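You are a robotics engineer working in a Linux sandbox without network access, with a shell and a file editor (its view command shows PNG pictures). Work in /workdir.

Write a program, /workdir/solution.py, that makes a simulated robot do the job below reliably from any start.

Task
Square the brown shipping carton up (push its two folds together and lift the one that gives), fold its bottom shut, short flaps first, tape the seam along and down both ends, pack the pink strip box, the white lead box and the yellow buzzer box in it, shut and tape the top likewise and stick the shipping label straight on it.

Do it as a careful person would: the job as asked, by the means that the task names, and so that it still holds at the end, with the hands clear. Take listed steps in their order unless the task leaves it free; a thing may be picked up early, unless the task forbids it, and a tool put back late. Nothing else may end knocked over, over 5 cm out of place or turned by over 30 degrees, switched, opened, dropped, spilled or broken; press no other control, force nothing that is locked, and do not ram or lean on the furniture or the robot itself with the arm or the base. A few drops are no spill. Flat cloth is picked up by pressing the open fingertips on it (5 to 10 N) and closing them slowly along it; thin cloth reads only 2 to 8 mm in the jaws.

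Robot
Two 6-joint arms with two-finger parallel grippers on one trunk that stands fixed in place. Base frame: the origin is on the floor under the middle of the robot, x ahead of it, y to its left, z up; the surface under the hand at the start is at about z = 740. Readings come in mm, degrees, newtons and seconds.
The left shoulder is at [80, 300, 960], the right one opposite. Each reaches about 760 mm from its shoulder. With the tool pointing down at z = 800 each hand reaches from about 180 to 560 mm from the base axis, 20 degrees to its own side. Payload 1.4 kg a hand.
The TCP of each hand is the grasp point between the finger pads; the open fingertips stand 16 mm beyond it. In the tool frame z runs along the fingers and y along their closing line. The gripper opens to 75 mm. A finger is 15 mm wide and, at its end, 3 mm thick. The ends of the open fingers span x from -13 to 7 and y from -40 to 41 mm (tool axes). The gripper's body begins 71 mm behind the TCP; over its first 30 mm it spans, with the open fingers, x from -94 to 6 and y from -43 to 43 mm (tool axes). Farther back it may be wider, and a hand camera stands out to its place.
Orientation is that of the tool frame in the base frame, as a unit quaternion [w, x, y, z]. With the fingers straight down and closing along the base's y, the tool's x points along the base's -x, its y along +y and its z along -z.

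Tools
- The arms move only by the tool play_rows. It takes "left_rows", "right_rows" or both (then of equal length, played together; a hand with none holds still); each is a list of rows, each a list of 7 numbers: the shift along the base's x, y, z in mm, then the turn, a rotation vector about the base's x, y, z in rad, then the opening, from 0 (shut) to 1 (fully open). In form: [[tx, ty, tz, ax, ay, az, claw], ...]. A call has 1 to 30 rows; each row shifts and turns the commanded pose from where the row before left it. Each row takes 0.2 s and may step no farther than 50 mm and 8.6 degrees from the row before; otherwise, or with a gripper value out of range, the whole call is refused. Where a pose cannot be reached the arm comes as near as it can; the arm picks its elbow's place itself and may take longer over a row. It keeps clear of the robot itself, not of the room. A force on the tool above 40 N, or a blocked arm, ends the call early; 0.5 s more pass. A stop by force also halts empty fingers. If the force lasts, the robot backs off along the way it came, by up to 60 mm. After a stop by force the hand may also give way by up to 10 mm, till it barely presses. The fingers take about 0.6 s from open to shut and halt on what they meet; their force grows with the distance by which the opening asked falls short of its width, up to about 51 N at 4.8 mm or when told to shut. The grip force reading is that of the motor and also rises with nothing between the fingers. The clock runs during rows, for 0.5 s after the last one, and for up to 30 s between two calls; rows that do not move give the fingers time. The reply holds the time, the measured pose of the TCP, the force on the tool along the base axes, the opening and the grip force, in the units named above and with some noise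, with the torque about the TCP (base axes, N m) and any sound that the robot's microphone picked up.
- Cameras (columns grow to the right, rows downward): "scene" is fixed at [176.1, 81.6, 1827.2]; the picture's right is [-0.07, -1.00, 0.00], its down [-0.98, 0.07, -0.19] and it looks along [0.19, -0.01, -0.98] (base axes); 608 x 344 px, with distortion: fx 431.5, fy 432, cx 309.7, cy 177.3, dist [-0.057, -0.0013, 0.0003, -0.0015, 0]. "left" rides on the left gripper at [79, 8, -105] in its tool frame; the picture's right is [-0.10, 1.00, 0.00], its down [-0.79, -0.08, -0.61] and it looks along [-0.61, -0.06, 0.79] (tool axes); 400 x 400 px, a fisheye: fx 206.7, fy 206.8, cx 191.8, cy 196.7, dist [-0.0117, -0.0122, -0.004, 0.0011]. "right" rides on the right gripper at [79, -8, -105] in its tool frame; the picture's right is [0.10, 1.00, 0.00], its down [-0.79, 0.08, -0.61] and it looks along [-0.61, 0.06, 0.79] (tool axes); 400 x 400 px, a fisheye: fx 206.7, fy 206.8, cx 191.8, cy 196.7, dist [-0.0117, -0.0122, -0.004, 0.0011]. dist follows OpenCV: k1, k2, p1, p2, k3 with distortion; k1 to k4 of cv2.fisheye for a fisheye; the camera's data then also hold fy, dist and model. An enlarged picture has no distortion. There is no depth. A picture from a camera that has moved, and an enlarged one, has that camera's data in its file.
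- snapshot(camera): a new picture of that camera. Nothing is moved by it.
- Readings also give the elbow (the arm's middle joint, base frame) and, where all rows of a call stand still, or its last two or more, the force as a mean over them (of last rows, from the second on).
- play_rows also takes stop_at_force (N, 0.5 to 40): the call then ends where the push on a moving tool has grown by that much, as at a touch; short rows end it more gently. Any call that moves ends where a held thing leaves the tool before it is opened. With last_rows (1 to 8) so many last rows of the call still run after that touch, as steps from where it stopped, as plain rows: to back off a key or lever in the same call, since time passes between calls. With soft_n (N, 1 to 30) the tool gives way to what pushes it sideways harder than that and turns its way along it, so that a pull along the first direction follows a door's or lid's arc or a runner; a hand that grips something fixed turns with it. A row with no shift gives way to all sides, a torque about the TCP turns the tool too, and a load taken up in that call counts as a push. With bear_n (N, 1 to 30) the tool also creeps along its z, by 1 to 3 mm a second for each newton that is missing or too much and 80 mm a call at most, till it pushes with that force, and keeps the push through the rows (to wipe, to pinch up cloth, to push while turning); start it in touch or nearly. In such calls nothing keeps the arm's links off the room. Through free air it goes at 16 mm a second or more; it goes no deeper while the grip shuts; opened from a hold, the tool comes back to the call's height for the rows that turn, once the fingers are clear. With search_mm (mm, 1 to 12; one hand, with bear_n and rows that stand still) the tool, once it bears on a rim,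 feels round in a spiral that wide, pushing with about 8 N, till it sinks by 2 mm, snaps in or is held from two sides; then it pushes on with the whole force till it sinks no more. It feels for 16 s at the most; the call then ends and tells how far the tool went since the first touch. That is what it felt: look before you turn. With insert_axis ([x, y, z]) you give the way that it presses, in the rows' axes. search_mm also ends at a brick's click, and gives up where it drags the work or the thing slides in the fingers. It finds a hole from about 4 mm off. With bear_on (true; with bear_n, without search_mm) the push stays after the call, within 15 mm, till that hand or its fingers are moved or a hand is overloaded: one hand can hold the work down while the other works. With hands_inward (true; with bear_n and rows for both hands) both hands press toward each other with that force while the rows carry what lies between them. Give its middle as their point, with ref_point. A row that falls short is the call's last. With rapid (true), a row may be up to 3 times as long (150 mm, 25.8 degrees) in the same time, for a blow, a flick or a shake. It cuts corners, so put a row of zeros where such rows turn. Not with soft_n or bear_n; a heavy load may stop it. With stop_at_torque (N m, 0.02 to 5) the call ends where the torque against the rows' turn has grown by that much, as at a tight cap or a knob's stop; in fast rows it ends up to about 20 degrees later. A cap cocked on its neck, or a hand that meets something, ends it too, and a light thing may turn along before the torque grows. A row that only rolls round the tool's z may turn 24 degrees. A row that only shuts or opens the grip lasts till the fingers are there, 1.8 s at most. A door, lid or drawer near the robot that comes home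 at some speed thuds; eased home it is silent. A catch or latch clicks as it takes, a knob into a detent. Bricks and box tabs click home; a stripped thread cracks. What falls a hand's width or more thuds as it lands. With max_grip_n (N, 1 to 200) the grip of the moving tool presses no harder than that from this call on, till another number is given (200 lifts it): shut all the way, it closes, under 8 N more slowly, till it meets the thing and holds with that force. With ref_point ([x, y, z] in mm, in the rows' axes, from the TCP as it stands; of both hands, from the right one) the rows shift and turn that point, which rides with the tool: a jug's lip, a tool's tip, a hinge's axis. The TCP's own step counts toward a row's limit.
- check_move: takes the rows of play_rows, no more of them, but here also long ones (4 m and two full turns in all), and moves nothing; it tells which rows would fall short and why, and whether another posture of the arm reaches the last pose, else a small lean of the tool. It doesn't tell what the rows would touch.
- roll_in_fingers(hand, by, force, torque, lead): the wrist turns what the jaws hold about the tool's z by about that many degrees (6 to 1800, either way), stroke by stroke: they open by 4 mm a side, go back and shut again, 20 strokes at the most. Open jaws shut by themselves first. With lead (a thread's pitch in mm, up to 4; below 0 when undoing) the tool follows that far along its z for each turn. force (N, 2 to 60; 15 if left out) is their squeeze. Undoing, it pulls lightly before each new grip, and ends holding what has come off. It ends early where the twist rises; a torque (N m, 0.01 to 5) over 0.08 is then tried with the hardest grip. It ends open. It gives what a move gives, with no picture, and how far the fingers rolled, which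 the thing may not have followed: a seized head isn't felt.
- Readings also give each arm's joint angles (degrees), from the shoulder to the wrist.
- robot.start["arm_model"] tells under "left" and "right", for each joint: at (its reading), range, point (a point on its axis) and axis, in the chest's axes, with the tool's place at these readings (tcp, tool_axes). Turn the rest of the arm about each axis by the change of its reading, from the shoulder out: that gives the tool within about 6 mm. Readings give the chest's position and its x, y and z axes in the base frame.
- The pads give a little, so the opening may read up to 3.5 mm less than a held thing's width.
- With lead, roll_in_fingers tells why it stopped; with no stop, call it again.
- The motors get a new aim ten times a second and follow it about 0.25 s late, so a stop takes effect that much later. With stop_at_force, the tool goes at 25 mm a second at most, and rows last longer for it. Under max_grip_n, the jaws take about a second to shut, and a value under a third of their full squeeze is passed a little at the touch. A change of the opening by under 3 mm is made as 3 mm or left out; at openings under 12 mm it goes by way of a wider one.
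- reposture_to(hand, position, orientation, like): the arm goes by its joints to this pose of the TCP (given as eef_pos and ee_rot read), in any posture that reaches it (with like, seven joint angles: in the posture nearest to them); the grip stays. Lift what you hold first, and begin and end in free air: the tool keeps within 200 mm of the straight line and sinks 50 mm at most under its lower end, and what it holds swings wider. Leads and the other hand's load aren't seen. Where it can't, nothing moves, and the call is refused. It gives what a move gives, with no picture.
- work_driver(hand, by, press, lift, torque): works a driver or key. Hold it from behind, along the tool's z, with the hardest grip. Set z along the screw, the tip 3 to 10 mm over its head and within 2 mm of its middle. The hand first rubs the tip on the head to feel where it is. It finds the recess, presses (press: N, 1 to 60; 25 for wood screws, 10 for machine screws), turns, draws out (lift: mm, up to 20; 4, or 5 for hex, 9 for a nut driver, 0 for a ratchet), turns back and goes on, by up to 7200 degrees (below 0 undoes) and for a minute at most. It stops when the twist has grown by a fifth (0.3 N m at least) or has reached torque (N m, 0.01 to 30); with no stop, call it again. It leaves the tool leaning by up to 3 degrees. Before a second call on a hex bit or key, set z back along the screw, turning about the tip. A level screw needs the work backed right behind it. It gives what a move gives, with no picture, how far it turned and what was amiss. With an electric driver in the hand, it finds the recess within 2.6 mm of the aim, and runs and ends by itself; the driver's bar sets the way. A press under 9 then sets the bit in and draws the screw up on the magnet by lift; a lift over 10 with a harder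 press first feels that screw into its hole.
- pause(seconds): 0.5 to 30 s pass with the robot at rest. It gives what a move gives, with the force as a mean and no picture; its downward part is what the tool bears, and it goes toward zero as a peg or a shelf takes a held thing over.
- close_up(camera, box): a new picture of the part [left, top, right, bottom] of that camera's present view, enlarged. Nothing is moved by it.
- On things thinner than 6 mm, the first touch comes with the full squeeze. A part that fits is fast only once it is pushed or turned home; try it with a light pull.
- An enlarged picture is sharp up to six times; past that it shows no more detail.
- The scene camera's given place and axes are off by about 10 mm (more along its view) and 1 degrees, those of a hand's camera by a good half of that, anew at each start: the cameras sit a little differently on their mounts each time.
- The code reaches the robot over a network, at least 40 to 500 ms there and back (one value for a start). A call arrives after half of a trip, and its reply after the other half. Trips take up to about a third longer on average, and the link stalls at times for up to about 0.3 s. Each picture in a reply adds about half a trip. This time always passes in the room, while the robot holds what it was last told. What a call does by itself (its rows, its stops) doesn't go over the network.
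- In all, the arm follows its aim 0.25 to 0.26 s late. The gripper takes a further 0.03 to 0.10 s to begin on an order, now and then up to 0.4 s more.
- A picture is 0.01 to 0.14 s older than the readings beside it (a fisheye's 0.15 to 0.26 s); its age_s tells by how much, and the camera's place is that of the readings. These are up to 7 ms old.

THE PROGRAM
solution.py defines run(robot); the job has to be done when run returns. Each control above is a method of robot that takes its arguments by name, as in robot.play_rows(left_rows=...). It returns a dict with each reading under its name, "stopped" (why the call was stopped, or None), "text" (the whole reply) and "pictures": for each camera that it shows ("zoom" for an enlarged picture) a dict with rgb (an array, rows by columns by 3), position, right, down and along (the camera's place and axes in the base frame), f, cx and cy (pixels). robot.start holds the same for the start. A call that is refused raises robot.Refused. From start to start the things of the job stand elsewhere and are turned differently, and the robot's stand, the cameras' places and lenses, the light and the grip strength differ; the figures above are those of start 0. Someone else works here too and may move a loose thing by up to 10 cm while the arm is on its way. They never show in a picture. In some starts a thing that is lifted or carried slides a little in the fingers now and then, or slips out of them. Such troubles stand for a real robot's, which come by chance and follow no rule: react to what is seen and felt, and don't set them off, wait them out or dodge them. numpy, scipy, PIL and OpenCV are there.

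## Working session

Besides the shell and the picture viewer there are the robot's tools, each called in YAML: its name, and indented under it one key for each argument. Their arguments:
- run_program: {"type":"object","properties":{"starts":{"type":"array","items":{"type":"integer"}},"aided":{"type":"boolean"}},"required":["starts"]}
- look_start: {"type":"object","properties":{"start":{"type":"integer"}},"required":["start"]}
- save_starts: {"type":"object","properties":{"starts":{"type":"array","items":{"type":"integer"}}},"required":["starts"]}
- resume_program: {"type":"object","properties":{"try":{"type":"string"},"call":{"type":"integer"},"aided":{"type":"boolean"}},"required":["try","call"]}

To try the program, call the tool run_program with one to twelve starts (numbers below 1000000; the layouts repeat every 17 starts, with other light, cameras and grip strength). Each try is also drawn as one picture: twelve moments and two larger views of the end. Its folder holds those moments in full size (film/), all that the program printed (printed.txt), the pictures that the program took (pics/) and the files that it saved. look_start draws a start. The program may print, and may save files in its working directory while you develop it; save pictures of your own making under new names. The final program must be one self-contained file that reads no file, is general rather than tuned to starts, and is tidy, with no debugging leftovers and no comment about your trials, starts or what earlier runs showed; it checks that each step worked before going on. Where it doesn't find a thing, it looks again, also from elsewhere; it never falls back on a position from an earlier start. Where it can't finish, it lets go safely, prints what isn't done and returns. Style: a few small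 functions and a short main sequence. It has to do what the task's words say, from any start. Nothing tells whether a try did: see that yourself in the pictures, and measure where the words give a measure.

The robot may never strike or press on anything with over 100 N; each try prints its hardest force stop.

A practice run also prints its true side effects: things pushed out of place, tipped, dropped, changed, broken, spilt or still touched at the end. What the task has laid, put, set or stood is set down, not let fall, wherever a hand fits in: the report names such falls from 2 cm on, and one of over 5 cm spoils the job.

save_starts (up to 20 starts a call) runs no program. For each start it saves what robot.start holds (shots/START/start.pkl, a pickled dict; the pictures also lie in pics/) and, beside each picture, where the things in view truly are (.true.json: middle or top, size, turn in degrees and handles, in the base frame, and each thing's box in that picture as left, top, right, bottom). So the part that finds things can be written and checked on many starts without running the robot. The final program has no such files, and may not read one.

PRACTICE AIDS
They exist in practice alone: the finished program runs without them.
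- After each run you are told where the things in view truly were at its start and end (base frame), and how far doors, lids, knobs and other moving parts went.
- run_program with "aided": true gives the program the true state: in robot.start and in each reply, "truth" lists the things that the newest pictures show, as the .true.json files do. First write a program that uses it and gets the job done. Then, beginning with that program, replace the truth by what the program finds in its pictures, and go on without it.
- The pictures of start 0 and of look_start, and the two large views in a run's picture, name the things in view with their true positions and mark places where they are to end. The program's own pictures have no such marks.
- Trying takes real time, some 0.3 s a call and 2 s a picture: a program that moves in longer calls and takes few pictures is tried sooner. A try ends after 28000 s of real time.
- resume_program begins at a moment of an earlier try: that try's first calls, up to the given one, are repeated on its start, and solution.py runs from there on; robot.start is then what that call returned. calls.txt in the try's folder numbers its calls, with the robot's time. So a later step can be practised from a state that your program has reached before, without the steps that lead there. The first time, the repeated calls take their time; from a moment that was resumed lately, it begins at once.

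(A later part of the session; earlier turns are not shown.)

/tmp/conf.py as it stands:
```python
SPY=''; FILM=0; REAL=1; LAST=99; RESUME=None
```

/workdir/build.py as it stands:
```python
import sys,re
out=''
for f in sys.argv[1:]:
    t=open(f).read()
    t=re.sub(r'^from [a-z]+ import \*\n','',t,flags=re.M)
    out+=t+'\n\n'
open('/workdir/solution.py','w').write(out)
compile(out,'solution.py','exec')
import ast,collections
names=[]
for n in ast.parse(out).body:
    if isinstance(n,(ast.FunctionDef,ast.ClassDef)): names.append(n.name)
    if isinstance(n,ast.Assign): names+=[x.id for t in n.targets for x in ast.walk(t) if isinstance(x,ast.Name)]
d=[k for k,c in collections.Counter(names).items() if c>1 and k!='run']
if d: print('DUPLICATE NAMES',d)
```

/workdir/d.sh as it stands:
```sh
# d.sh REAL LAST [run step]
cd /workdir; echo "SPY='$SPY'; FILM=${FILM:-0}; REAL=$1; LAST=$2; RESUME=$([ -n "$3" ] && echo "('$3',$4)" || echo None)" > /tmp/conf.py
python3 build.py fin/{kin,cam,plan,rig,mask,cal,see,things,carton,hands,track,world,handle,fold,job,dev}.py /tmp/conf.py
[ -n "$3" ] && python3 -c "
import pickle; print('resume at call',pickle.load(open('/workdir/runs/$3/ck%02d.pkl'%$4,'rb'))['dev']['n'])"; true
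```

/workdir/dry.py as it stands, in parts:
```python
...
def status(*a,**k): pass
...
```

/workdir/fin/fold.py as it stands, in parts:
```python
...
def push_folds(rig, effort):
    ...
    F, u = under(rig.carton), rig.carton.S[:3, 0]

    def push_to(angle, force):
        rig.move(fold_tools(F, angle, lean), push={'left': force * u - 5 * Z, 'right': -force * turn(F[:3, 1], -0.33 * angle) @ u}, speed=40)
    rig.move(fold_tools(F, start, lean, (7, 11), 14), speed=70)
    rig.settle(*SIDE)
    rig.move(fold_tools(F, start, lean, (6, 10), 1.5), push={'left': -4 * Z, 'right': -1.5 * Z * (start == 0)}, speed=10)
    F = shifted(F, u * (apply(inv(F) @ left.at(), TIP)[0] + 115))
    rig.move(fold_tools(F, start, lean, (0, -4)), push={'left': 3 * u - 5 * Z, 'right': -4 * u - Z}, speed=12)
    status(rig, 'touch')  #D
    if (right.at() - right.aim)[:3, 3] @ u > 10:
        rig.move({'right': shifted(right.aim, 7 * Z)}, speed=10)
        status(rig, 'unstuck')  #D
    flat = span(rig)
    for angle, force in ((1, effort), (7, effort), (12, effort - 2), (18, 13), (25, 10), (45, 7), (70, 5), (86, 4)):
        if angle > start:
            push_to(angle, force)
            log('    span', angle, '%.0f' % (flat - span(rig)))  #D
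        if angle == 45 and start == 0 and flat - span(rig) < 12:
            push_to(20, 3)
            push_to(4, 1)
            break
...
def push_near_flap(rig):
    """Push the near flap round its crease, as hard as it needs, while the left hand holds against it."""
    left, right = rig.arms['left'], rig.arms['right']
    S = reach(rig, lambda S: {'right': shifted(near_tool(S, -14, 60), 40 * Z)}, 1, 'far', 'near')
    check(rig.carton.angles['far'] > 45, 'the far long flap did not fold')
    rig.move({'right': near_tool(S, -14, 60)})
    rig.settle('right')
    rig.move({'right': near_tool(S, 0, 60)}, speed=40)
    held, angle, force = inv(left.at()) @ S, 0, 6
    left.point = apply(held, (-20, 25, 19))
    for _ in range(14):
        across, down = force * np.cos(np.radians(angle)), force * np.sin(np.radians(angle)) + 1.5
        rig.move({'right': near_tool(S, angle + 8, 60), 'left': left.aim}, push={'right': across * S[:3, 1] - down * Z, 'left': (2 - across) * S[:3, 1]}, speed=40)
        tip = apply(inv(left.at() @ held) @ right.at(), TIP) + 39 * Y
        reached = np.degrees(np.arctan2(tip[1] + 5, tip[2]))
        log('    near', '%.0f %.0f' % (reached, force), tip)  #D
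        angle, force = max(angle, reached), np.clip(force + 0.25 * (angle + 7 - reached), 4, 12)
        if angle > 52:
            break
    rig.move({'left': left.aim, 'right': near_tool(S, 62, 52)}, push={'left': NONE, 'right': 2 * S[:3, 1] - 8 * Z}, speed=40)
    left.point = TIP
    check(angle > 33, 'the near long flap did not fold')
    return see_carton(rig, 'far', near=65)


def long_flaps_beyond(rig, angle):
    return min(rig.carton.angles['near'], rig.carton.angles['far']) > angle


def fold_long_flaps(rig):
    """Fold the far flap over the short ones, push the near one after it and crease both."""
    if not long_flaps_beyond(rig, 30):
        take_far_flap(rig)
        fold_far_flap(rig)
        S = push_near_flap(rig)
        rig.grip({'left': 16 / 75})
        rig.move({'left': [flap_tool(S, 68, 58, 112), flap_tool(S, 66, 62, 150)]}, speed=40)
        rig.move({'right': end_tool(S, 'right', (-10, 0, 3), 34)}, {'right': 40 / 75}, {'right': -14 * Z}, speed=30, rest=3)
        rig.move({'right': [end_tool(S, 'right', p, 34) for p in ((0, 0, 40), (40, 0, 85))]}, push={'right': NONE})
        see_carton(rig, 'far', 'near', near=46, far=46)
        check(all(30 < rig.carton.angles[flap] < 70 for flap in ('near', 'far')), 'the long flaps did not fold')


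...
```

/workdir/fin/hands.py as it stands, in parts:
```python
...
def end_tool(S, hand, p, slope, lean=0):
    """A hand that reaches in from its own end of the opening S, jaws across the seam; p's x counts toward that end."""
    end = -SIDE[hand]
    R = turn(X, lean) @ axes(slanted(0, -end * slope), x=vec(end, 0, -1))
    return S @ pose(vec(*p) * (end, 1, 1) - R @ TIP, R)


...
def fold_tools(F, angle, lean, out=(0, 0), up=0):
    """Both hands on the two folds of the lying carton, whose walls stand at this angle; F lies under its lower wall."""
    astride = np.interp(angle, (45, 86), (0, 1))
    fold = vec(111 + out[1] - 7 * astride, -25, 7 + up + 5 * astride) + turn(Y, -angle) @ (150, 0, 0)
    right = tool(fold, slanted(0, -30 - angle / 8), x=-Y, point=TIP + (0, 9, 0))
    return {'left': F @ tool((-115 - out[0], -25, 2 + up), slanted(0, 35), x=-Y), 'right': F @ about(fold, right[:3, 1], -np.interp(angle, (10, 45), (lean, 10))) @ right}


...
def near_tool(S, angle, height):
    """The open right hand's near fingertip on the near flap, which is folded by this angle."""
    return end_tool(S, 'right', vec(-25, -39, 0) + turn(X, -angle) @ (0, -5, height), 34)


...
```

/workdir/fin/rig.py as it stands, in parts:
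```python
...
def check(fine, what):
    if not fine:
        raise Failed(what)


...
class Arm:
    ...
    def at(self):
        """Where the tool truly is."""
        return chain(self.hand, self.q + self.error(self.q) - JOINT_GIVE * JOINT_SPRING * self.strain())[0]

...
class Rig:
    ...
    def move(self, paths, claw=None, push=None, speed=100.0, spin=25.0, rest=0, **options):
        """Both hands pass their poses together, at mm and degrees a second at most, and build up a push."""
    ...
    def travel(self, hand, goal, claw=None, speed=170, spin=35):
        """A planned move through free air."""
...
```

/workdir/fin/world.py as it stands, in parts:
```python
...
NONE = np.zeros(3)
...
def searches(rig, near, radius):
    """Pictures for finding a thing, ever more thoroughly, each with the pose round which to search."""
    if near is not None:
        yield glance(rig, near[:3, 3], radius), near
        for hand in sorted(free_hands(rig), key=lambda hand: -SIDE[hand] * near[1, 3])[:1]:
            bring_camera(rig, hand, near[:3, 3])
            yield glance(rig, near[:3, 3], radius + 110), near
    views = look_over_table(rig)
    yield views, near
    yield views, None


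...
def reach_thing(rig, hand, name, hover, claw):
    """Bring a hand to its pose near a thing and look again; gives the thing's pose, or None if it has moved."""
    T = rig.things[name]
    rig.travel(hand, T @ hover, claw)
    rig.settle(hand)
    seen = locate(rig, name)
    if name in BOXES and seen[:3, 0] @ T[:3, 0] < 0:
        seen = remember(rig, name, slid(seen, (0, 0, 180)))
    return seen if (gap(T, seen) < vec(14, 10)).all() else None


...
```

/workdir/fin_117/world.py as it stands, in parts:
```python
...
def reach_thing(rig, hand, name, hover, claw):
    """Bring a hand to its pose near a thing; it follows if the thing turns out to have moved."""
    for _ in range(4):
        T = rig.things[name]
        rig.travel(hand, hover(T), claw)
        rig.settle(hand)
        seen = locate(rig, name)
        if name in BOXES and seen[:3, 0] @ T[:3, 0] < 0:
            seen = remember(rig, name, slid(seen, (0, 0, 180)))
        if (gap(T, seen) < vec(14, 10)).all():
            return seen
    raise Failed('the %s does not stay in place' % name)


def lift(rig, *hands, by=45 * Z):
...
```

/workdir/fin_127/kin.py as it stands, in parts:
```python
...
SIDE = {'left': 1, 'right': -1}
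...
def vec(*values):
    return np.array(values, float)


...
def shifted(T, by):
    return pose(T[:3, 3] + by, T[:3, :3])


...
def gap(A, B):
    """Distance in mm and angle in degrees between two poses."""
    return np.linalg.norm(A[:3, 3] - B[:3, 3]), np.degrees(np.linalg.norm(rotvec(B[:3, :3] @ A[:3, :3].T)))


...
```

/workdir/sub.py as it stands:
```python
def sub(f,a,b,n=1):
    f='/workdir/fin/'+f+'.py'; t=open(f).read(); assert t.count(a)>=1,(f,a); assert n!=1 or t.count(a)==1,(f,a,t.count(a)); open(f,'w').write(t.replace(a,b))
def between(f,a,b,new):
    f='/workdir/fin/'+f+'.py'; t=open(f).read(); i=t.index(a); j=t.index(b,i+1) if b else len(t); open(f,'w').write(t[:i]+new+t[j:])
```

```bash
cd /workdir && python3 - <<'E'
from sub import *
sub('fold',"""    rig.move(fold_tools(F, start, lean, (0, -4)), push={'left': 3 * u - 5 * Z, 'right': -4 * u - Z}, speed=12)
    status(rig, 'touch')  #D
    if (right.at() - right.aim)[:3, 3] @ u > 10:
        rig.move({'right': shifted(right.aim, 7 * Z)}, speed=10)
        status(rig, 'unstuck')  #D
""","""    skim = np.clip((right.at() - right.aim)[2, 3] - 0.5, -1.5, 7) * Z
    status(rig, 'down %.1f' % skim[2], ['right'])  #D
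    rig.move({'right': shifted(right.aim, skim)}, push={'right': NONE}, speed=15)
    status(rig, 'skim', ['right'])  #D
    touch = fold_tools(F, start, lean, (0, -4))
    rig.move({**touch, 'right': shifted(touch['right'], skim + 1.5 * Z)}, push={'left': 3 * u - 5 * Z, 'right': -4 * u}, speed=12)
    status(rig, 'touch')  #D
""")
sub('fold',"push={'left': NONE, 'right': 2 * S[:3, 1] - 8 * Z}, speed=40)","push={'left': NONE, 'right': -8 * Z}, speed=40)")
sub('fold',"""        rig.move({'right': end_tool(S, 'right', (-10, 0, 3), 34)}, {'right': 40 / 75}, {'right': -14 * Z}, speed=30, rest=3)
""","""        rig.move({'right': near_tool(S, 76, 48)}, push={'right': -14 * Z}, speed=30, rest=2)
        rig.move({'right': end_tool(S, 'right', (-10, 0, 3), 34)}, {'right': 40 / 75}, speed=30, rest=3)
""")
sub('fold',"    if not long_flaps_beyond(rig, 30):\n        take_far","    if not long_flaps_beyond(rig, 34):\n        take_far")
sub('fold',"check(all(30 < rig.carton.angles[flap] < 70","check(all(34 < rig.carton.angles[flap] < 70")
E
bash d.sh 1 3; awk '/^== 1/{f=1} /^== 2/{f=0} f' runs/138_start143/log.txt | cut -c1-170 | grep -v score | sed -n 18,75p; sed -n 56,100p runs/139_start147/log.txt | cut -c1-150 | grep -v score
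```

```text
     to (580, 445, 0) 10
   #7 t187 yellow None ['s', 'l']
camera right (40, 35, 80, 340) 7 0.82
STOP  [('right', '7', '15.0')] []
STOP  [('right', '1', '25.0')] []
STOP  [('right', '1', '23.0')] []
STOP  [('right', '1', '23.0')] []
STOP  [('right', '1', '24.0')] []
STOP  [('right', '1', '23.0')] []
STOP  [('right', '1', '23.0')] []
STOP  [('right', '1', '23.0')] []
STOP  [('right', '1', '23.0')] []
STOP  [('right', '1', '22.0')] []
STOP  [('right', '1', '22.0')] []
STOP  [('right', '1', '23.0')] []
STOP  [('right', '1', '22.0')] []
STOP  [('right', '1', '21.0')] []
STOP  [('right', '1', '21.0')] []
STOP  [('right', '1', '22.0')] []
STOP  [('right', '1', '22.0')] []
STOP  [('right', '1', '22.0')] []
STOP  [('right', '1', '21.0')] []
STOP  [('right', '1', '21.0')] []
STOP  [('right', '1', '21.0')] []
STOP  [('right', '1', '20.0')] []
STOP  [('right', '1', '20.0')] []
STOP  [('right', '1', '21.0')] []
STOP  [('right', '1', '19.0')] []
STOP  [('right', '1', '39.0')] []
STOP  [('right', '1', '37.0')] []
STOP  [('right', '1', '35.0')] []
STOP  [('right', '1', '35.0')] []
STOP  [('right', '1', '36.0')] []
STOP  [('right', '1', '36.0')] []
STOP  [('right', '1', '36.0')] []
STOP  [('right', '1', '36.0')] []
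STOP  [('right', '1', '35.0')] []
STOP  [('right', '1', '35.0')] []
STOP  [('right', '1', '34.0')] []
STOP  [('right', '1', '35.0')] []
STOP  [('right', '1', '35.0')] []
STOP  [('right', '1', '35.0')] []
STOP  [('right', '1', '35.0')] []
STOP  [('right', '1', '34.0')] []
STOP  [('right', '1', '35.0')] []
STOP  [('right', '1', '34.0')] []
STOP  [('right', '1', '35.0')] []
STOP  [('right', '1', '35.0')] []
STOP  [('right', '1', '33.0')] []
STOP  [('right', '1', '33.0')] []
STOP  [('right', '1', '33.0')] []
STOP  [('right', '1', '33.0')] []
STOP  [('right', '1', '34.0')] []
STOP  [('right', '1', '33.0')] []
STOP  [('right', '1', '33.0')] []
STOP  [('right', '1', '34.0')] []
STOP  [('right', '1', '32.0')] []
STOP  [('right', '1', '32.0')] []
   touch t275 r at [ 350.9 -294.7  758.3] err [0. 0. 0.] 0.0deg F [-1.   1.1  0.2] w 12.0
    span 1 138
    span 7 141
    span 12 139
    span 18 115
    span 25 95
    span 45 83
    span 70 105
    span 86 134
   squared t288 l at [318.6 102.7 761.4] err [ 10.1 -12.    6.4] 4.1deg F [ 0.3 -0.6  1.6] w 0.0
   squared t288 r at [ 328.  -132.9  909.1] err [-8.1  6.3  1.9] 3.2deg F [ 4.2 -1.5 -0.2] w 12.0
   left off t290 l at [303.8 151.3 761.4] err [ 0.6 -8.2  6.4] 2.5deg F [ 2.8 -2.1  0.6] w 0.0
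   left off t290 r at [ 327.2 -147.2  889.3] err [ -8.8  -8.  -14.9] 4.5deg F [0.8 0.1 1.5] w 12.0
   #13 t293 slr [295.2 -13.7 746.5] yaw 2.2 tip 0 w=2 n=0 f=0 l=0 r=0 fit 0.31 | off [0.2 0.6] -0.1  tip 0
   #14 t298 slr [295.1 -13.6 745.9] yaw 2.2 tip 0 w=1 n=0 f=0 l=0 r=0 fit 0.35 | off [0.  0.6] -0.1  tip 0
site (-40, -60, 0) worth 10
   #15 t308 slr [294.8 -13.2 744. ] yaw 2.2 tip 0 w=-0 n=0 f=0 l=0 r=0 fit 0.34 | off [-0.3  1. ] -0.1  tip 0
   drawn t320 l at [352.4   2.9 765.4] err [-1.4  1.  -1.4] 0.5deg F [-3.6  4.8  6.2] w 0.0
   drawn t320 r at [ 358.4 -195.9  767.6] err [ 0.4 -5.   0.8] 1.3deg F [ 3.  -3.9  6.6] w 0.0
   #16 t323 slr [313.  -97.5 745. ] yaw 5.7 tip 0 w=1 n=0 f=0 l=0 r=0 fit 0.32 | off [-0.8 -1. ] -0.1  tip 0
lean 13
   #17 t330 slr [313.3 -95.8 746. ] yaw 5.9 tip 0 w=2 n=0 f=0 l=0 r=0 fit 0.34 | off [-0.5  0.9] 0.1  tip 0
   touch t340 l at [305.  116.7 753.5] err [-8.9 -0.3 -1.6] 1.9deg F [-1.4  1.1  7.3] w 0.0
   touch t340 r at [ 344.7 -276.5  758. ] err [-6.4  1.2  2.6] 1.6deg F [ 2.5 -7.1  2.3] w 12.0
    span 1 -3
    span 7 -1
    span 12 2
    span 18 7
    span 25 12
    span 45 29
    span 70 67
    span 86 97
   squared t353 l at [308.8 115.4 753.3] err [-5.1 -1.6 -1.8] 1.3deg F [-1.7  1.4  6.4] w 0.0
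   squared t353 r at [ 333.2 -138.5  905.9] err [-4.2 -1.2 -1.4] 1.5deg F [ 3.7 -2.7  0.6] w 12.0
   left off t355 l at [304.4 160.4 754.1] err [-4.9 -1.4 -0.9] 1.3deg F [ 2.4 -0.9 -3.7] w 0.0
   left off t355 r at [ 331.4 -141.2  899.9] err [-6.  -3.9 -4.4] 2.0deg F [ 0.4 -2.2  7.3] w 12.2
   #18 t358 slr [305.8 -10.1 818.9] yaw 3.6 tip 0 w=87 n=0 f=0 l=0 r=0 fit 0.40 | off [1.9 1.5] 0.1  tip 0
site (-10, 0, 0) worth 10
   #19 t371 slr [306.1 -10.2 818.8] yaw 3.5 tip 0 w=87 n=0 f=0 l=0 r=0 fit 0.41 | off [2.3 1.5] -0.1  tip 0
   flap t379 l at [330.3  40.2 971.4] err [-0.9  3.3 -4.3] 1.2deg F [-0.3  0.2 -4. ] w 2.6
   stood t392 l at [451.7   9.7 979.3] err [-0.3 -0.3  6.3] 0.9deg F [-6.6  2.9  0.6] w 2.8
   #20 t393 slr [402.6  14.  918. ] yaw -0.3 tip 0 w=40 n=0 f=0 l=0 r=0 fit 0.29 | off [1.7 1.3] -1.0  tip 0
== 2 fold_bottom_short_flaps call 309 t393
   #21 t401 slr [401.9  14.1 918. ] yaw 0.2 tip 0 w=38 n=0 f=0 l=0 r=0 fit 0.38 | off [1.3 1.4] -0.2  tip 0
   flap t407 r at [452.5 -99.7 974.5] err [ 1.9 -2.1  0.6] 0.3deg F [5.4 0.6 3. ] w 2.8
```

```bash
cd /workdir && grep -v "^STOP" runs/138_start143/log.txt | sed -n 28,52p | cut -c1-190; grep -n "bring_camera" runs/138_start143/trace.txt | head -3 | cut -c1-250;  grep -n "send<send<" runs/138_start143/trace.txt | sed -n '1,3p;30p' | cut -c1-250; ls runs/138_start143; grep -n -m3 "short" runs/138_start143/calls.txt | cut -c1-400
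```

```text
   #5 t155 pink [458. 272.] 132 err [0.5 1.3] 0.4 ['s', 'l']
    arrived [-0.8 -1.  -1.3]
   grip t163 l at [454.8 275.7 773.6] err [ 0.6 -0.4 -0.6] 0.2deg F [-4.  -0.2  1.3] w 51.0
    pink score 4.72 -0.12 -0.24
   #6 t177 pink [459. 398.] -0 err [ 1.3 -0.6] -0.7 ['s', 'l']
parking yellow (180, -20, -50, 12) 1
     to (580, 445, 0) 10
    yellow score 2.83 -0.45 -0.43
   #7 t187 yellow None ['s', 'l']
camera right (40, 35, 80, 340) 7 0.82
MISHAP an arm cannot get any farther call 211 
ANCHOR right False [ 0.4  0.5  0.7 -0.6 -0.5  1.1] time: 268.5
left_eef_pos: [311.4, 351.9, 1054.3]
left_ee_rot: [0.249, -0.094, 0.964, 0.015]
left_wrist_force: [0.8, -0.5, 1.2]
left_torque: [0.03, -0.05, 0.07]
left_grip_width: 75.0
left_grasp_force: 
   #8 t268 s [275.7  -6.3 743.8] yaw 20.6 tip 0 w=-0 n=0 f=0 l=0 r=0 fit 0.37 | off [-0.  -0.6] -0.1  tip 0
    gun score 1.94
   #9 t271 gun [ 384. -493.] 4 err [ 4.  -0.6] 0.7 ['s', 'r']
    label score 2.47
   #10 t271 label [ 519. -334.] 5 err [-2.6  1.1] -0.2 ['s', 'r']
    yellow score 4.41 -0.45 -0.45
   #11 t271 yellow [565. -64.] 29 err [-2.2 -0.8] -0.2 ['s']
108:152 t190.2 9 move<travel<bring_camera | r q [-2.5 22.3 82.3 57.4 24.7 31. ] trail [  3.7  16.5 -10.2  -3.1  11.1  13.2] F [-4.3  0.1 -2.4 -2.   4.  -2. ] w 75.0 g 0 
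495:648 t873.4 11 move<travel<bring_camera | l q [-56.7 -15.8 123.3  30.   10.4 -11.3] trail [-0.   0.7  0.7 -1.2  0.6 -0.8] F [ 0.3  1.1  1.6  8.   8.  -6. ] w 74.8 g 0 
496:649 t880.4 30 move<travel<bring_camera | r q [  0.   13.8  93.6  56.   15.  -46.4] trail [ 0.1 -1.1 -0.4  0.3 -0.6 -1.6] F [ 0.1 -0.1 -2.1  6.   0.  -2. ] w 74.8 g 0 
110:154 t192.4 3 send<send<move | r q [-2.5 22.3 82.1 57.2 25.4 31.7] trail [  3.7  16.5 -10.   -2.9  10.4  12.5] F [ -4.9   0.   -1.3 -12.    3.    2. ] w 75.0 g 0 
111:155 t193.4 3 send<send<send | r q [-2.5 22.3 82.1 57.2 25.4 31.7] trail [  3.7  16.5 -10.   -2.9  10.4  12.5] F [-5.  -0.3 -2.3 -5.   3.   0. ] w 75.0 g 0 
112:156 t194.4 3 send<send<send | r q [-2.5 22.4 82.  57.2 25.4 31.7] trail [ 3.7 16.4 -9.9 -2.9 10.4 12.5] F [-4.7 -0.9 -1.4 -2.  -1.   1. ] w 75.0 g 0 
139:183 t223.0 2 send<send<send | r q [-2.4 22.5 81.6 56.8 25.6 31.8] trail [ 3.6 16.3 -9.5 -2.5 10.2 12.4] F [-2.6 -0.6 -0.2 -4.   0.   2. ] w 75.0 g 0 
calls.txt
ck00.pkl
ck01.pkl
ck02.pkl
ck03.pkl
ck04.pkl
ck05.pkl
ck06.pkl
ck07.pkl
ck08.pkl
ck09.pkl
ck10.pkl
ck11.pkl
ck12.pkl
ck14.pkl
film
film.png
log.txt
looks
pics
printed.txt
solution.py
trace.txt
```

```bash
cd /workdir && python3 - <<'E'
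from sub import *
sub('world',"key=lambda hand: -SIDE[hand] * near[1, 3])[:1]:","key=lambda hand: gap(rig.arms[hand].aim, near)[0])[:1]:")
sub('world',"""    return seen if (gap(T, seen) < vec(14, 10)).all() else None
""","""    if (gap(T, seen) < vec(14, 10)).all():
        if gap(rig.arms[hand].aim, T @ hover)[0] > 5:
            rig.travel(hand, T @ hover, claw)
        return seen
""")
E
bash d.sh 1 3; rm -rf runs/132_*/looks
```

```text
(no output)
```

run_program:
  starts: [151,150,145,147,143,134]
  aided: true

```text
start 151: the program ran to its end; ended at 453 s after 377 calls; force stops 0; side effects: none; picture: runs/140_start151/film.png
truly, at the start (base frame, mm): pink strip box middle [366.0, 252.0, 758.0], turned 144.0 degrees; brown shipping carton inside top [311.0, 31.0, 818.0], turned -122.0 degrees; white lead box middle [220.0, 367.0, 759.0], turned -120.0 degrees; yellow buzzer box middle [423.0, 382.0, 757.0], turned 95.0 degrees; shipping label middle [460.0, -293.0, 815.0], turned -90.0 degrees; brown shipping carton back bottom flap middle [195.0, -73.0, 751.0], turned to 0.0 degrees (shut 90.0, open 0.0); brown shipping carton back wall middle [271.0, -120.0, 751.0], turned to 178.0 degrees (shut 90.0, open 0.0); brown shipping carton front bottom flap middle [273.0, 54.0, 742.0], turned to 0.0 degrees (shut 90.0, open 0.0); brown shipping carton left bottom flap middle [295.0, 82.0, 748.0], turned to 0.0 degrees (shut 90.0, open 0.0); brown shipping carton left wall middle [367.0, 38.0, 748.0], turned to 2.0 degrees (shut 90.0, open 0.0); brown shipping carton back top flap middle [346.0, -166.0, 751.0], turned to 0.0 degrees (shut 90.0, open 0.0); brown shipping carton front top flap middle [425.0, -39.0, 742.0],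 turned to 0.0 degrees (shut 90.0, open 0.0); brown shipping carton left top flap middle [440.0, -7.0, 748.0], turned to 0.0 degrees (shut 90.0, open 0.0); label feeder middle [486.0, -293.0, 777.0], turned -90.0 degrees; leaflet middle [694.0, -5.0, 873.0], turned -87.0 degrees
truly, at the end (base frame, mm): brown shipping carton middle [358.0, -63.0, 866.0], turned -88.0 degrees; pink strip box middle [367.0, 476.0, 758.0], turned 179.0 degrees; brown shipping carton inside top [435.0, -61.0, 911.0], turned -88.0 degrees; white lead box middle [250.0, 371.0, 759.0], turned -120.0 degrees; yellow buzzer box middle [423.0, 382.0, 757.0], turned 95.0 degrees; shipping label middle [460.0, -293.0, 815.0], turned -90.0 degrees; brown shipping carton front bottom flap middle [385.0, -62.0, 944.0], turned to 45.8 degrees (shut 90.0, open 0.0); brown shipping carton left wall middle [431.0, 49.0, 866.0], turned to 88.5 degrees (shut 90.0, open 0.0); brown shipping carton left bottom flap middle [431.0, 11.0, 915.0], turned to 87.9 degrees (shut 90.0, open 0.0); brown shipping carton right bottom flap middle [439.0, -136.0, 915.0], turned to 88.1 degrees (shut 90.0, open 0.0); brown shipping carton back bottom flap middle [483.0, -63.0, 942.0], turned to 48.6 degrees (shut 90.0, open 0.0); brown shipping carton right wall middle [439.0, -174.0, 866.0], turned to 88.5 degrees (shut 90.0, open 0.0); brown shipping carton left top flap middle [431.0, 50.0, 782.0], turned to -1.2 degrees (shut 90.0, open 0.0); brown shipping carton back wall middle [512.0, -62.0, 866.0], turned to 91.5 degrees (shut 90.0, open 0.0); brown shipping carton right top flap middle [439.0, -175.0, 782.0], turned to -0.4 degrees (shut 90.0, open 0.0); brown shipping carton front top flap middle [358.0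, -63.0, 778.0], turned to -1.0 degrees (shut 90.0, open 0.0)
truly, parts that move: brown shipping carton back bottom flap turns from 90 (shut) to 0 (open) degrees: 0 at the start, -3.1 to 90.3 on the way, 48.6 at the end; brown shipping carton back wall turns from 90 (shut) to 0 (open) degrees: 178 at the start, 49.1 to 178 on the way, 91.5 at the end; brown shipping carton front bottom flap turns from 90 (shut) to 0 (open) degrees: 0 at the start, -1.7 to 89.2 on the way, 45.8 at the end; brown shipping carton left bottom flap turns from 90 (shut) to 0 (open) degrees: 0 at the start, 0 to 107.7 on the way, 87.9 at the end; brown shipping carton left wall turns from 90 (shut) to 0 (open) degrees: 2 at the start, 2 to 130.9 on the way, 88.5 at the end; brown shipping carton back top flap turns from 90 (shut) to 0 (open) degrees: 0 at the start, -1.3 to 4.5 on the way, 1.9 at the end; brown shipping carton front top flap turns from 90 (shut) to 0 (open) degrees: 0 at the start, -1.3 to 4.4 on the way, -1 at the end; brown shipping carton left top flap turns from 90 (shut) to 0 (open) degrees: 0 at the start, -1.4 to 0 on the way, -1.2 at the end

start 150: the program ran to its end; ended at 544 s after 375 calls; force stops 0; side effects: none; picture: runs/140_start150/film.png
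truly, at the start (base frame, mm): brown shipping carton middle [365.0, -102.0, 742.0], turned -83.0 degrees; pink strip box middle [557.0, -39.0, 758.0], turned 89.0 degrees; brown shipping carton inside top [320.0, -107.0, 818.0], turned -83.0 degrees; white lead box middle [389.0, 237.0, 759.0], turned 34.0 degrees; yellow buzzer box middle [328.0, 114.0, 757.0], turned 42.0 degrees; shipping label middle [594.0, -382.0, 815.0], turned -115.0 degrees; brown shipping carton left wall middle [360.0, -67.0, 748.0], turned to 2.0 degrees (shut 90.0, open 0.0); brown shipping carton back bottom flap middle [295.0, -261.0, 751.0], turned to 0.0 degrees (shut 90.0, open 0.0); brown shipping carton left bottom flap middle [276.0, -77.0, 748.0], turned to 0.0 degrees (shut 90.0, open 0.0); brown shipping carton back wall middle [383.0, -251.0, 751.0], turned to 178.0 degrees (shut 90.0, open 0.0); brown shipping carton left top flap middle [445.0, -57.0, 748.0], turned to 0.0 degrees (shut 90.0, open 0.0); brown shipping carton front bottom flap middle [276.0, -113.0, 742.0], turned to 0.0 degrees (shut 90.0, open 0.0); brown shipping carton back top flap middle [471.0, -240.0, 751.0], turned to 0.0 degrees (shut 90.0, open 0.0); brown shipping carton front top flap middle [453.0, -91.0, 742.0], turned to 0.0 degrees (shut 90.0, open 0.0); label feeder middle [617.0, -393.0, 777.0], turned -115.0 degrees; red tape gun middle [479.0, -562.0, 769.0], turned 4.0 degrees
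truly, at the end (base frame, mm): brown shipping carton middle [365.0, -66.0, 866.0], turned -85.0 degrees; pink strip box middle [521.0, 407.0, 758.0], turned -97.0 degrees; brown shipping carton inside top [441.0, -59.0, 911.0], turned -85.0 degrees; white lead box middle [380.0, 417.0, 759.0], turned 3.0 degrees; yellow buzzer box middle [342.0, 323.0, 757.0], turned -177.0 degrees; shipping label middle [594.0, -382.0, 815.0], turned -115.0 degrees; brown shipping carton front bottom flap middle [390.0, -64.0, 946.0], turned to 40.8 degrees (shut 90.0, open 0.0); brown shipping carton left wall middle [432.0, 49.0, 866.0], turned to 87.8 degrees (shut 90.0, open 0.0); brown shipping carton back bottom flap middle [492.0, -60.0, 945.0], turned to 44.0 degrees (shut 90.0, open 0.0); brown shipping carton right bottom flap middle [449.0, -135.0, 914.0], turned to 88.4 degrees (shut 90.0, open 0.0); brown shipping carton left bottom flap middle [434.0, 11.0, 914.0], turned to 88.3 degrees (shut 90.0, open 0.0); brown shipping carton right wall middle [452.0, -174.0, 866.0], turned to 87.8 degrees (shut 90.0, open 0.0); brown shipping carton left top flap middle [432.0, 49.0, 782.0], turned to 0.0 degrees (shut 90.0, open 0.0); brown shipping carton back wall middle [518.0, -58.0, 866.0], turned to 92.2 degrees (shut 90.0, open 0.0); brown shipping carton front top flap middle [365.0, -66.0, 778.0], turned to 0.1 degrees (shut 90.0, open 0.0); brown shipping carton right top flap middle [451.0, -174.0, 782.0], turned to -0.0 degrees (shut 90.0, open 0.0)
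truly, parts that move: brown shipping carton left wall turns from 90 (shut) to 0 (open) degrees: 2 at the start, 2 to 118.9 on the way, 87.8 at the end; brown shipping carton back bottom flap turns from 90 (shut) to 0 (open) degrees: 0 at the start, -7.2 to 82.8 on the way, 44 at the end; brown shipping carton left bottom flap turns from 90 (shut) to 0 (open) degrees: 0 at the start, 0 to 119.8 on the way, 88.3 at the end; brown shipping carton back wall turns from 90 (shut) to 0 (open) degrees: 178 at the start, 61.1 to 178 on the way, 92.2 at the end; brown shipping carton left top flap turns from 90 (shut) to 0 (open) degrees: 0 at the start, 0 to 0 on the way, 0 at the end; brown shipping carton front bottom flap turns from 90 (shut) to 0 (open) degrees: 0 at the start, -1.8 to 77.4 on the way, 40.8 at the end; brown shipping carton back top flap turns from 90 (shut) to 0 (open) degrees: 0 at the start, -2.4 to 0.7 on the way, 0.6 at the end; brown shipping carton front top flap turns from 90 (shut) to 0 (open) degrees: 0 at the start, 0 to 1.9 on the way, 0.1 at the end

start 145: the program ran to its end; ended at 446 s after 384 calls; force stops 0; side effects: none; picture: runs/140_start145/film.png
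truly, at the start (base frame, mm): brown shipping carton middle [339.0, -27.0, 742.0], turned -94.0 degrees; pink strip box middle [303.0, 176.0, 758.0], turned -9.0 degrees; brown shipping carton inside top [295.0, -24.0, 818.0], turned -94.0 degrees; white lead box middle [240.0, 327.0, 759.0], turned -108.0 degrees; yellow buzzer box middle [400.0, 366.0, 757.0], turned 80.0 degrees; shipping label middle [544.0, -361.0, 815.0], turned -96.0 degrees; red tape gun middle [331.0, -492.0, 769.0], turned 25.0 degrees; brown shipping carton left wall middle [342.0, 8.0, 748.0], turned to 2.0 degrees (shut 90.0, open 0.0); brown shipping carton left bottom flap middle [257.0, 14.0, 748.0], turned to 0.0 degrees (shut 90.0, open 0.0); brown shipping carton right wall middle [327.0, -212.0, 744.0], turned to 2.0 degrees (shut 90.0, open 0.0); brown shipping carton right bottom flap middle [242.0, -206.0, 744.0], turned to -0.0 degrees (shut 90.0, open 0.0); brown shipping carton left top flap middle [427.0, 2.0, 748.0], turned to 0.0 degrees (shut 90.0, open 0.0); brown shipping carton right top flap middle [412.0, -218.0, 744.0], turned to -0.0 degrees (shut 90.0, open 0.0); brown shipping carton back wall middle [329.0, -177.0, 751.0], turned to 178.0 degrees (shut 90.0, open 0.0); brown shipping carton front bottom flap middle [251.0, -21.0, 742.0], turned to 0.0 degrees (shut 90.0, open 0.0); brown shipping carton back bottom flap middle [241.0, -171.0, 751.0], turned to 0.0 degrees (shut 90.0, open 0.0)
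truly, at the end (base frame, mm): brown shipping carton middle [309.0, -80.0, 866.0], turned -90.0 degrees; pink strip box middle [331.0, 463.0, 758.0], turned -2.0 degrees; brown shipping carton inside top [385.0, -80.0, 911.0], turned -90.0 degrees; white lead box middle [247.0, 394.0, 759.0], turned 158.0 degrees; yellow buzzer box middle [400.0, 366.0, 757.0], turned 80.0 degrees; shipping label middle [544.0, -361.0, 815.0], turned -96.0 degrees; brown shipping carton front bottom flap middle [336.0, -80.0, 943.0], turned to 46.5 degrees (shut 90.0, open 0.0); brown shipping carton left wall middle [386.0, 30.0, 866.0], turned to 88.5 degrees (shut 90.0, open 0.0); brown shipping carton back bottom flap middle [434.0, -84.0, 943.0], turned to 47.8 degrees (shut 90.0, open 0.0); brown shipping carton left bottom flap middle [385.0, -8.0, 915.0], turned to 87.9 degrees (shut 90.0, open 0.0); brown shipping carton right bottom flap middle [386.0, -156.0, 915.0], turned to 88.0 degrees (shut 90.0, open 0.0); brown shipping carton right wall middle [385.0, -194.0, 866.0], turned to 88.5 degrees (shut 90.0, open 0.0); brown shipping carton left top flap middle [386.0, 30.0, 782.0], turned to -0.7 degrees (shut 90.0, open 0.0); brown shipping carton back wall middle [462.0, -84.0, 866.0], turned to 91.5 degrees (shut 90.0, open 0.0); leaflet middle [577.0, 22.0, 873.0], turned -85.0 degrees; brown shipping carton right top flap middle [385.0, -194.0, 782.0], turned to 0.0 degrees (shut 90.0, open 0.0)
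truly, parts that move: brown shipping carton left wall turns from 90 (shut) to 0 (open) degrees: 2 at the start, 2 to 124.9 on the way, 88.5 at the end; brown shipping carton left bottom flap turns from 90 (shut) to 0 (open) degrees: 0 at the start, 0 to 109.8 on the way, 87.9 at the end; brown shipping carton right wall turns from 90 (shut) to 0 (open) degrees: 2 at the start, 2 to 124.9 on the way, 88.5 at the end; brown shipping carton right bottom flap turns from 90 (shut) to 0 (open) degrees: -0 at the start, -0 to 118.1 on the way, 88 at the end; brown shipping carton left top flap turns from 90 (shut) to 0 (open) degrees: 0 at the start, -1.3 to 0 on the way, -0.7 at the end; brown shipping carton right top flap turns from 90 (shut) to 0 (open) degrees: -0 at the start, -0 to -0 on the way, 0 at the end; brown shipping carton back wall turns from 90 (shut) to 0 (open) degrees: 178 at the start, 55.1 to 178 on the way, 91.5 at the end; brown shipping carton front bottom flap turns from 90 (shut) to 0 (open) degrees: 0 at the start, -4.7 to 90.3 on the way, 46.5 at the end

start 147: the program ran to its end; ended at 525 s after 416 calls; force stops 0; side effects: none; picture: runs/140_start147/film.png
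truly, at the start (base frame, mm): brown shipping carton middle [370.0, -5.0, 742.0], turned -90.0 degrees; pink strip box middle [435.0, 272.0, 758.0], turned 74.0 degrees; brown shipping carton inside top [325.0, -5.0, 818.0], turned -90.0 degrees; white lead box middle [253.0, 295.0, 759.0], turned 25.0 degrees; yellow buzzer box middle [550.0, 146.0, 757.0], turned 58.0 degrees; shipping label middle [505.0, -350.0, 815.0], turned -90.0 degrees; brown shipping carton back bottom flap middle [281.0, -155.0, 751.0], turned to 0.0 degrees (shut 90.0, open 0.0); brown shipping carton back wall middle [370.0, -155.0, 751.0], turned to 178.0 degrees (shut 90.0, open 0.0); brown shipping carton left wall middle [370.0, 30.0, 748.0], turned to 2.0 degrees (shut 90.0, open 0.0); brown shipping carton left bottom flap middle [285.0, 30.0, 748.0], turned to 0.0 degrees (shut 90.0, open 0.0); brown shipping carton front bottom flap middle [281.0, -5.0, 742.0], turned to 0.0 degrees (shut 90.0, open 0.0); brown shipping carton back top flap middle [459.0, -155.0, 751.0], turned to 0.0 degrees (shut 90.0, open 0.0); brown shipping carton left top flap middle [455.0, 30.0, 748.0], turned to 0.0 degrees (shut 90.0, open 0.0); brown shipping carton front top flap middle [459.0, -5.0, 742.0], turned to 0.0 degrees (shut 90.0, open 0.0); label feeder middle [531.0, -350.0, 777.0], turned -90.0 degrees; red tape gun middle [394.0, -476.0, 769.0], turned 10.0 degrees
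truly, at the end (base frame, mm): brown shipping carton middle [351.0, -69.0, 866.0], turned -90.0 degrees; pink strip box middle [435.0, 395.0, 758.0], turned 179.0 degrees; brown shipping carton inside top [428.0, -69.0, 911.0], turned -90.0 degrees; white lead box middle [249.0, 397.0, 759.0], turned -1.0 degrees; yellow buzzer box middle [556.0, 391.0, 757.0], turned 79.0 degrees; brown shipping carton front bottom flap middle [379.0, -69.0, 944.0], turned to 46.0 degrees (shut 90.0, open 0.0); brown shipping carton left wall middle [428.0, 41.0, 866.0], turned to 88.5 degrees (shut 90.0, open 0.0); brown shipping carton back bottom flap middle [477.0, -73.0, 943.0], turned to 48.0 degrees (shut 90.0, open 0.0); brown shipping carton left bottom flap middle [427.0, 3.0, 915.0], turned to 87.9 degrees (shut 90.0, open 0.0); brown shipping carton right bottom flap middle [429.0, -145.0, 915.0], turned to 88.0 degrees (shut 90.0, open 0.0); brown shipping carton right wall middle [428.0, -183.0, 866.0], turned to 88.5 degrees (shut 90.0, open 0.0); brown shipping carton left top flap middle [428.0, 41.0, 782.0], turned to -0.6 degrees (shut 90.0, open 0.0); brown shipping carton back wall middle [505.0, -73.0, 866.0], turned to 91.5 degrees (shut 90.0, open 0.0); brown shipping carton right top flap middle [428.0, -183.0, 782.0], turned to -0.0 degrees (shut 90.0, open 0.0); brown shipping carton front top flap middle [351.0, -69.0, 778.0], turned to -1.1 degrees (shut 90.0, open 0.0); brown shipping carton back top flap middle [504.0, -73.0, 778.0], turned to 1.9 degrees (shut 90.0, open 0.0)
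truly, parts that move: brown shipping carton back bottom flap turns from 90 (shut) to 0 (open) degrees: 0 at the start, -4.2 to 90.3 on the way, 48 at the end; brown shipping carton back wall turns from 90 (shut) to 0 (open) degrees: 178 at the start, 60.1 to 178 on the way, 91.5 at the end; brown shipping carton left wall turns from 90 (shut) to 0 (open) degrees: 2 at the start, 2 to 119.9 on the way, 88.5 at the end; brown shipping carton left bottom flap turns from 90 (shut) to 0 (open) degrees: 0 at the start, 0 to 90 on the way, 87.9 at the end; brown shipping carton front bottom flap turns from 90 (shut) to 0 (open) degrees: 0 at the start, -5.5 to 90.1 on the way, 46 at the end; brown shipping carton back top flap turns from 90 (shut) to 0 (open) degrees: 0 at the start, -5.3 to 4 on the way, 1.9 at the end; brown shipping carton left top flap turns from 90 (shut) to 0 (open) degrees: 0 at the start, -1.3 to 0 on the way, -0.6 at the end; brown shipping carton front top flap turns from 90 (shut) to 0 (open) degrees: 0 at the start, -1.4 to 9.4 on the way, -1.1 at the end

start 143: the program ran to its end; ended at 532 s after 429 calls; force stops 0; side effects: none; picture: runs/140_start143/film.png
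truly, at the start (base frame, mm): pink strip box middle [428.0, 331.0, 758.0], turned -49.0 degrees; brown shipping carton inside top [259.0, 68.0, 818.0], turned -70.0 degrees; white lead box middle [260.0, 283.0, 759.0], turned -154.0 degrees; yellow buzzer box middle [570.0, -63.0, 757.0], turned -151.0 degrees; shipping label middle [524.0, -335.0, 815.0], turned -85.0 degrees; brown shipping carton left top flap middle [368.0, 146.0, 748.0], turned to 0.0 degrees (shut 90.0, open 0.0); brown shipping carton left wall middle [288.0, 116.0, 748.0], turned to 2.0 degrees (shut 90.0, open 0.0); brown shipping carton front top flap middle [384.0, 114.0, 742.0], turned to 0.0 degrees (shut 90.0, open 0.0); red tape gun middle [381.0, -492.0, 769.0], turned 3.0 degrees; brown shipping carton left bottom flap middle [209.0, 87.0, 748.0], turned to 0.0 degrees (shut 90.0, open 0.0); brown shipping carton front bottom flap middle [217.0, 53.0, 742.0], turned to 0.0 degrees (shut 90.0, open 0.0); brown shipping carton back top flap middle [436.0, -26.0, 751.0], turned to 0.0 degrees (shut 90.0, open 0.0); brown shipping carton back wall middle [353.0, -57.0, 751.0], turned to 178.0 degrees (shut 90.0, open 0.0); label feeder middle [550.0, -333.0, 777.0], turned -85.0 degrees; brown shipping carton back bottom flap middle [269.0, -88.0, 751.0], turned to 0.0 degrees (shut 90.0, open 0.0); brown shipping carton right bottom flap middle [285.0, -119.0, 744.0], turned to -0.0 degrees (shut 90.0, open 0.0)
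truly, at the end (base frame, mm): brown shipping carton middle [346.0, -69.0, 866.0], turned -88.0 degrees; pink strip box middle [424.0, 396.0, 758.0], turned 0.0 degrees; brown shipping carton inside top [422.0, -67.0, 911.0], turned -88.0 degrees; white lead box middle [261.0, 397.0, 759.0], turned -180.0 degrees; yellow buzzer box middle [564.0, 397.0, 757.0], turned 161.0 degrees; brown shipping carton front bottom flap middle [374.0, -69.0, 943.0], turned to 47.0 degrees (shut 90.0, open 0.0); brown shipping carton back bottom flap middle [471.0, -70.0, 942.0], turned to 48.6 degrees (shut 90.0, open 0.0); brown shipping carton left wall middle [419.0, 43.0, 866.0], turned to 88.3 degrees (shut 90.0, open 0.0); brown shipping carton right bottom flap middle [426.0, -143.0, 914.0], turned to 88.2 degrees (shut 90.0, open 0.0); brown shipping carton left bottom flap middle [419.0, 4.0, 914.0], turned to 88.1 degrees (shut 90.0, open 0.0); brown shipping carton right wall middle [426.0, -181.0, 866.0], turned to 88.3 degrees (shut 90.0, open 0.0); brown shipping carton back wall middle [499.0, -69.0, 866.0], turned to 91.7 degrees (shut 90.0, open 0.0); brown shipping carton left top flap middle [419.0, 43.0, 782.0], turned to 0.0 degrees (shut 90.0, open 0.0); brown shipping carton right top flap middle [426.0, -181.0, 782.0], turned to -0.0 degrees (shut 90.0, open 0.0); brown shipping carton front top flap middle [346.0, -69.0, 778.0], turned to 0.5 degrees (shut 90.0, open 0.0); brown shipping carton back top flap middle [499.0, -69.0, 778.0], turned to 1.2 degrees (shut 90.0, open 0.0)
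truly, parts that move: brown shipping carton left top flap turns from 90 (shut) to 0 (open) degrees: 0 at the start, 0 to 0 on the way, 0 at the end; brown shipping carton left wall turns from 90 (shut) to 0 (open) degrees: 2 at the start, 2 to 120.5 on the way, 88.3 at the end; brown shipping carton front top flap turns from 90 (shut) to 0 (open) degrees: 0 at the start, -0.6 to 1.7 on the way, 0.5 at the end; brown shipping carton left bottom flap turns from 90 (shut) to 0 (open) degrees: 0 at the start, 0 to 109.7 on the way, 88.1 at the end; brown shipping carton front bottom flap turns from 90 (shut) to 0 (open) degrees: 0 at the start, -9.1 to 90.3 on the way, 47 at the end; brown shipping carton back top flap turns from 90 (shut) to 0 (open) degrees: 0 at the start, -2.1 to 1.3 on the way, 1.2 at the end; brown shipping carton back wall turns from 90 (shut) to 0 (open) degrees: 178 at the start, 59.5 to 178 on the way, 91.7 at the end; brown shipping carton back bottom flap turns from 90 (shut) to 0 (open) degrees: 0 at the start, -6.9 to 90.3 on the way, 48.6 at the end

start 134: the program ran to its end; ended at 437 s after 368 calls; force stops 0; side effects: none; picture: runs/140_start134/film.png
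truly, at the start (base frame, mm): pink strip box middle [366.0, 252.0, 758.0], turned 144.0 degrees; brown shipping carton inside top [311.0, 31.0, 818.0], turned -122.0 degrees; white lead box middle [220.0, 367.0, 759.0], turned -120.0 degrees; yellow buzzer box middle [423.0, 382.0, 757.0], turned 95.0 degrees; shipping label middle [460.0, -293.0, 815.0], turned -90.0 degrees; red tape gun middle [344.0, -436.0, 769.0], turned -2.0 degrees; brown shipping carton left bottom flap middle [295.0, 82.0, 748.0], turned to 0.0 degrees (shut 90.0, open 0.0); brown shipping carton front bottom flap middle [273.0, 54.0, 742.0], turned to 0.0 degrees (shut 90.0, open 0.0); brown shipping carton left wall middle [367.0, 38.0, 748.0], turned to 2.0 degrees (shut 90.0, open 0.0); label feeder middle [486.0, -293.0, 777.0], turned -90.0 degrees; brown shipping carton right top flap middle [325.0, -194.0, 744.0], turned to -0.0 degrees (shut 90.0, open 0.0); brown shipping carton back top flap middle [346.0, -166.0, 751.0], turned to 0.0 degrees (shut 90.0, open 0.0); brown shipping carton left top flap middle [440.0, -7.0, 748.0], turned to 0.0 degrees (shut 90.0, open 0.0); brown shipping carton right wall middle [252.0, -150.0, 744.0], turned to 2.0 degrees (shut 90.0, open 0.0); brown shipping carton front top flap middle [425.0, -39.0, 742.0], turned to 0.0 degrees (shut 90.0, open 0.0); brown shipping carton back wall middle [271.0, -120.0, 751.0], turned to 178.0 degrees (shut 90.0, open 0.0)
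truly, at the end (base frame, mm): brown shipping carton middle [359.0, -62.0, 866.0], turned -89.0 degrees; pink strip box middle [328.0, 474.0, 758.0], turned 178.0 degrees; brown shipping carton inside top [436.0, -60.0, 911.0], turned -89.0 degrees; white lead box middle [248.0, 371.0, 759.0], turned -121.0 degrees; yellow buzzer box middle [423.0, 382.0, 757.0], turned 95.0 degrees; shipping label middle [460.0, -293.0, 815.0], turned -90.0 degrees; brown shipping carton front bottom flap middle [385.0, -62.0, 946.0], turned to 41.7 degrees (shut 90.0, open 0.0); brown shipping carton left wall middle [433.0, 49.0, 866.0], turned to 88.4 degrees (shut 90.0, open 0.0); brown shipping carton left bottom flap middle [433.0, 11.0, 915.0], turned to 87.8 degrees (shut 90.0, open 0.0); brown shipping carton back bottom flap middle [486.0, -63.0, 944.0], turned to 45.3 degrees (shut 90.0, open 0.0); brown shipping carton right bottom flap middle [439.0, -136.0, 915.0], turned to 88.0 degrees (shut 90.0, open 0.0); brown shipping carton right wall middle [439.0, -174.0, 866.0], turned to 88.4 degrees (shut 90.0, open 0.0); brown shipping carton left top flap middle [433.0, 49.0, 782.0], turned to 0.0 degrees (shut 90.0, open 0.0); brown shipping carton back wall middle [513.0, -62.0, 866.0], turned to 91.6 degrees (shut 90.0, open 0.0); brown shipping carton front top flap middle [359.0, -62.0, 778.0], turned to -0.9 degrees (shut 90.0, open 0.0); brown shipping carton right top flap middle [439.0, -174.0, 782.0], turned to 0.0 degrees (shut 90.0, open 0.0)
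truly, parts that move: brown shipping carton left bottom flap turns from 90 (shut) to 0 (open) degrees: 0 at the start, 0 to 114.2 on the way, 87.8 at the end; brown shipping carton front bottom flap turns from 90 (shut) to 0 (open) degrees: 0 at the start, -1.6 to 79.9 on the way, 41.7 at the end; brown shipping carton left wall turns from 90 (shut) to 0 (open) degrees: 2 at the start, 2 to 119.6 on the way, 88.4 at the end; brown shipping carton right top flap turns from 90 (shut) to 0 (open) degrees: -0 at the start, -0 to -0 on the way, 0 at the end; brown shipping carton back top flap turns from 90 (shut) to 0 (open) degrees: 0 at the start, -2.1 to 2.6 on the way, 2.6 at the end; brown shipping carton left top flap turns from 90 (shut) to 0 (open) degrees: 0 at the start, 0 to 0 on the way, 0 at the end; brown shipping carton right wall turns from 90 (shut) to 0 (open) degrees: 2 at the start, 2 to 119.6 on the way, 88.4 at the end; brown shipping carton front top flap turns from 90 (shut) to 0 (open) degrees: 0 at the start, -1 to 2.8 on the way, -0.9 at the end
```

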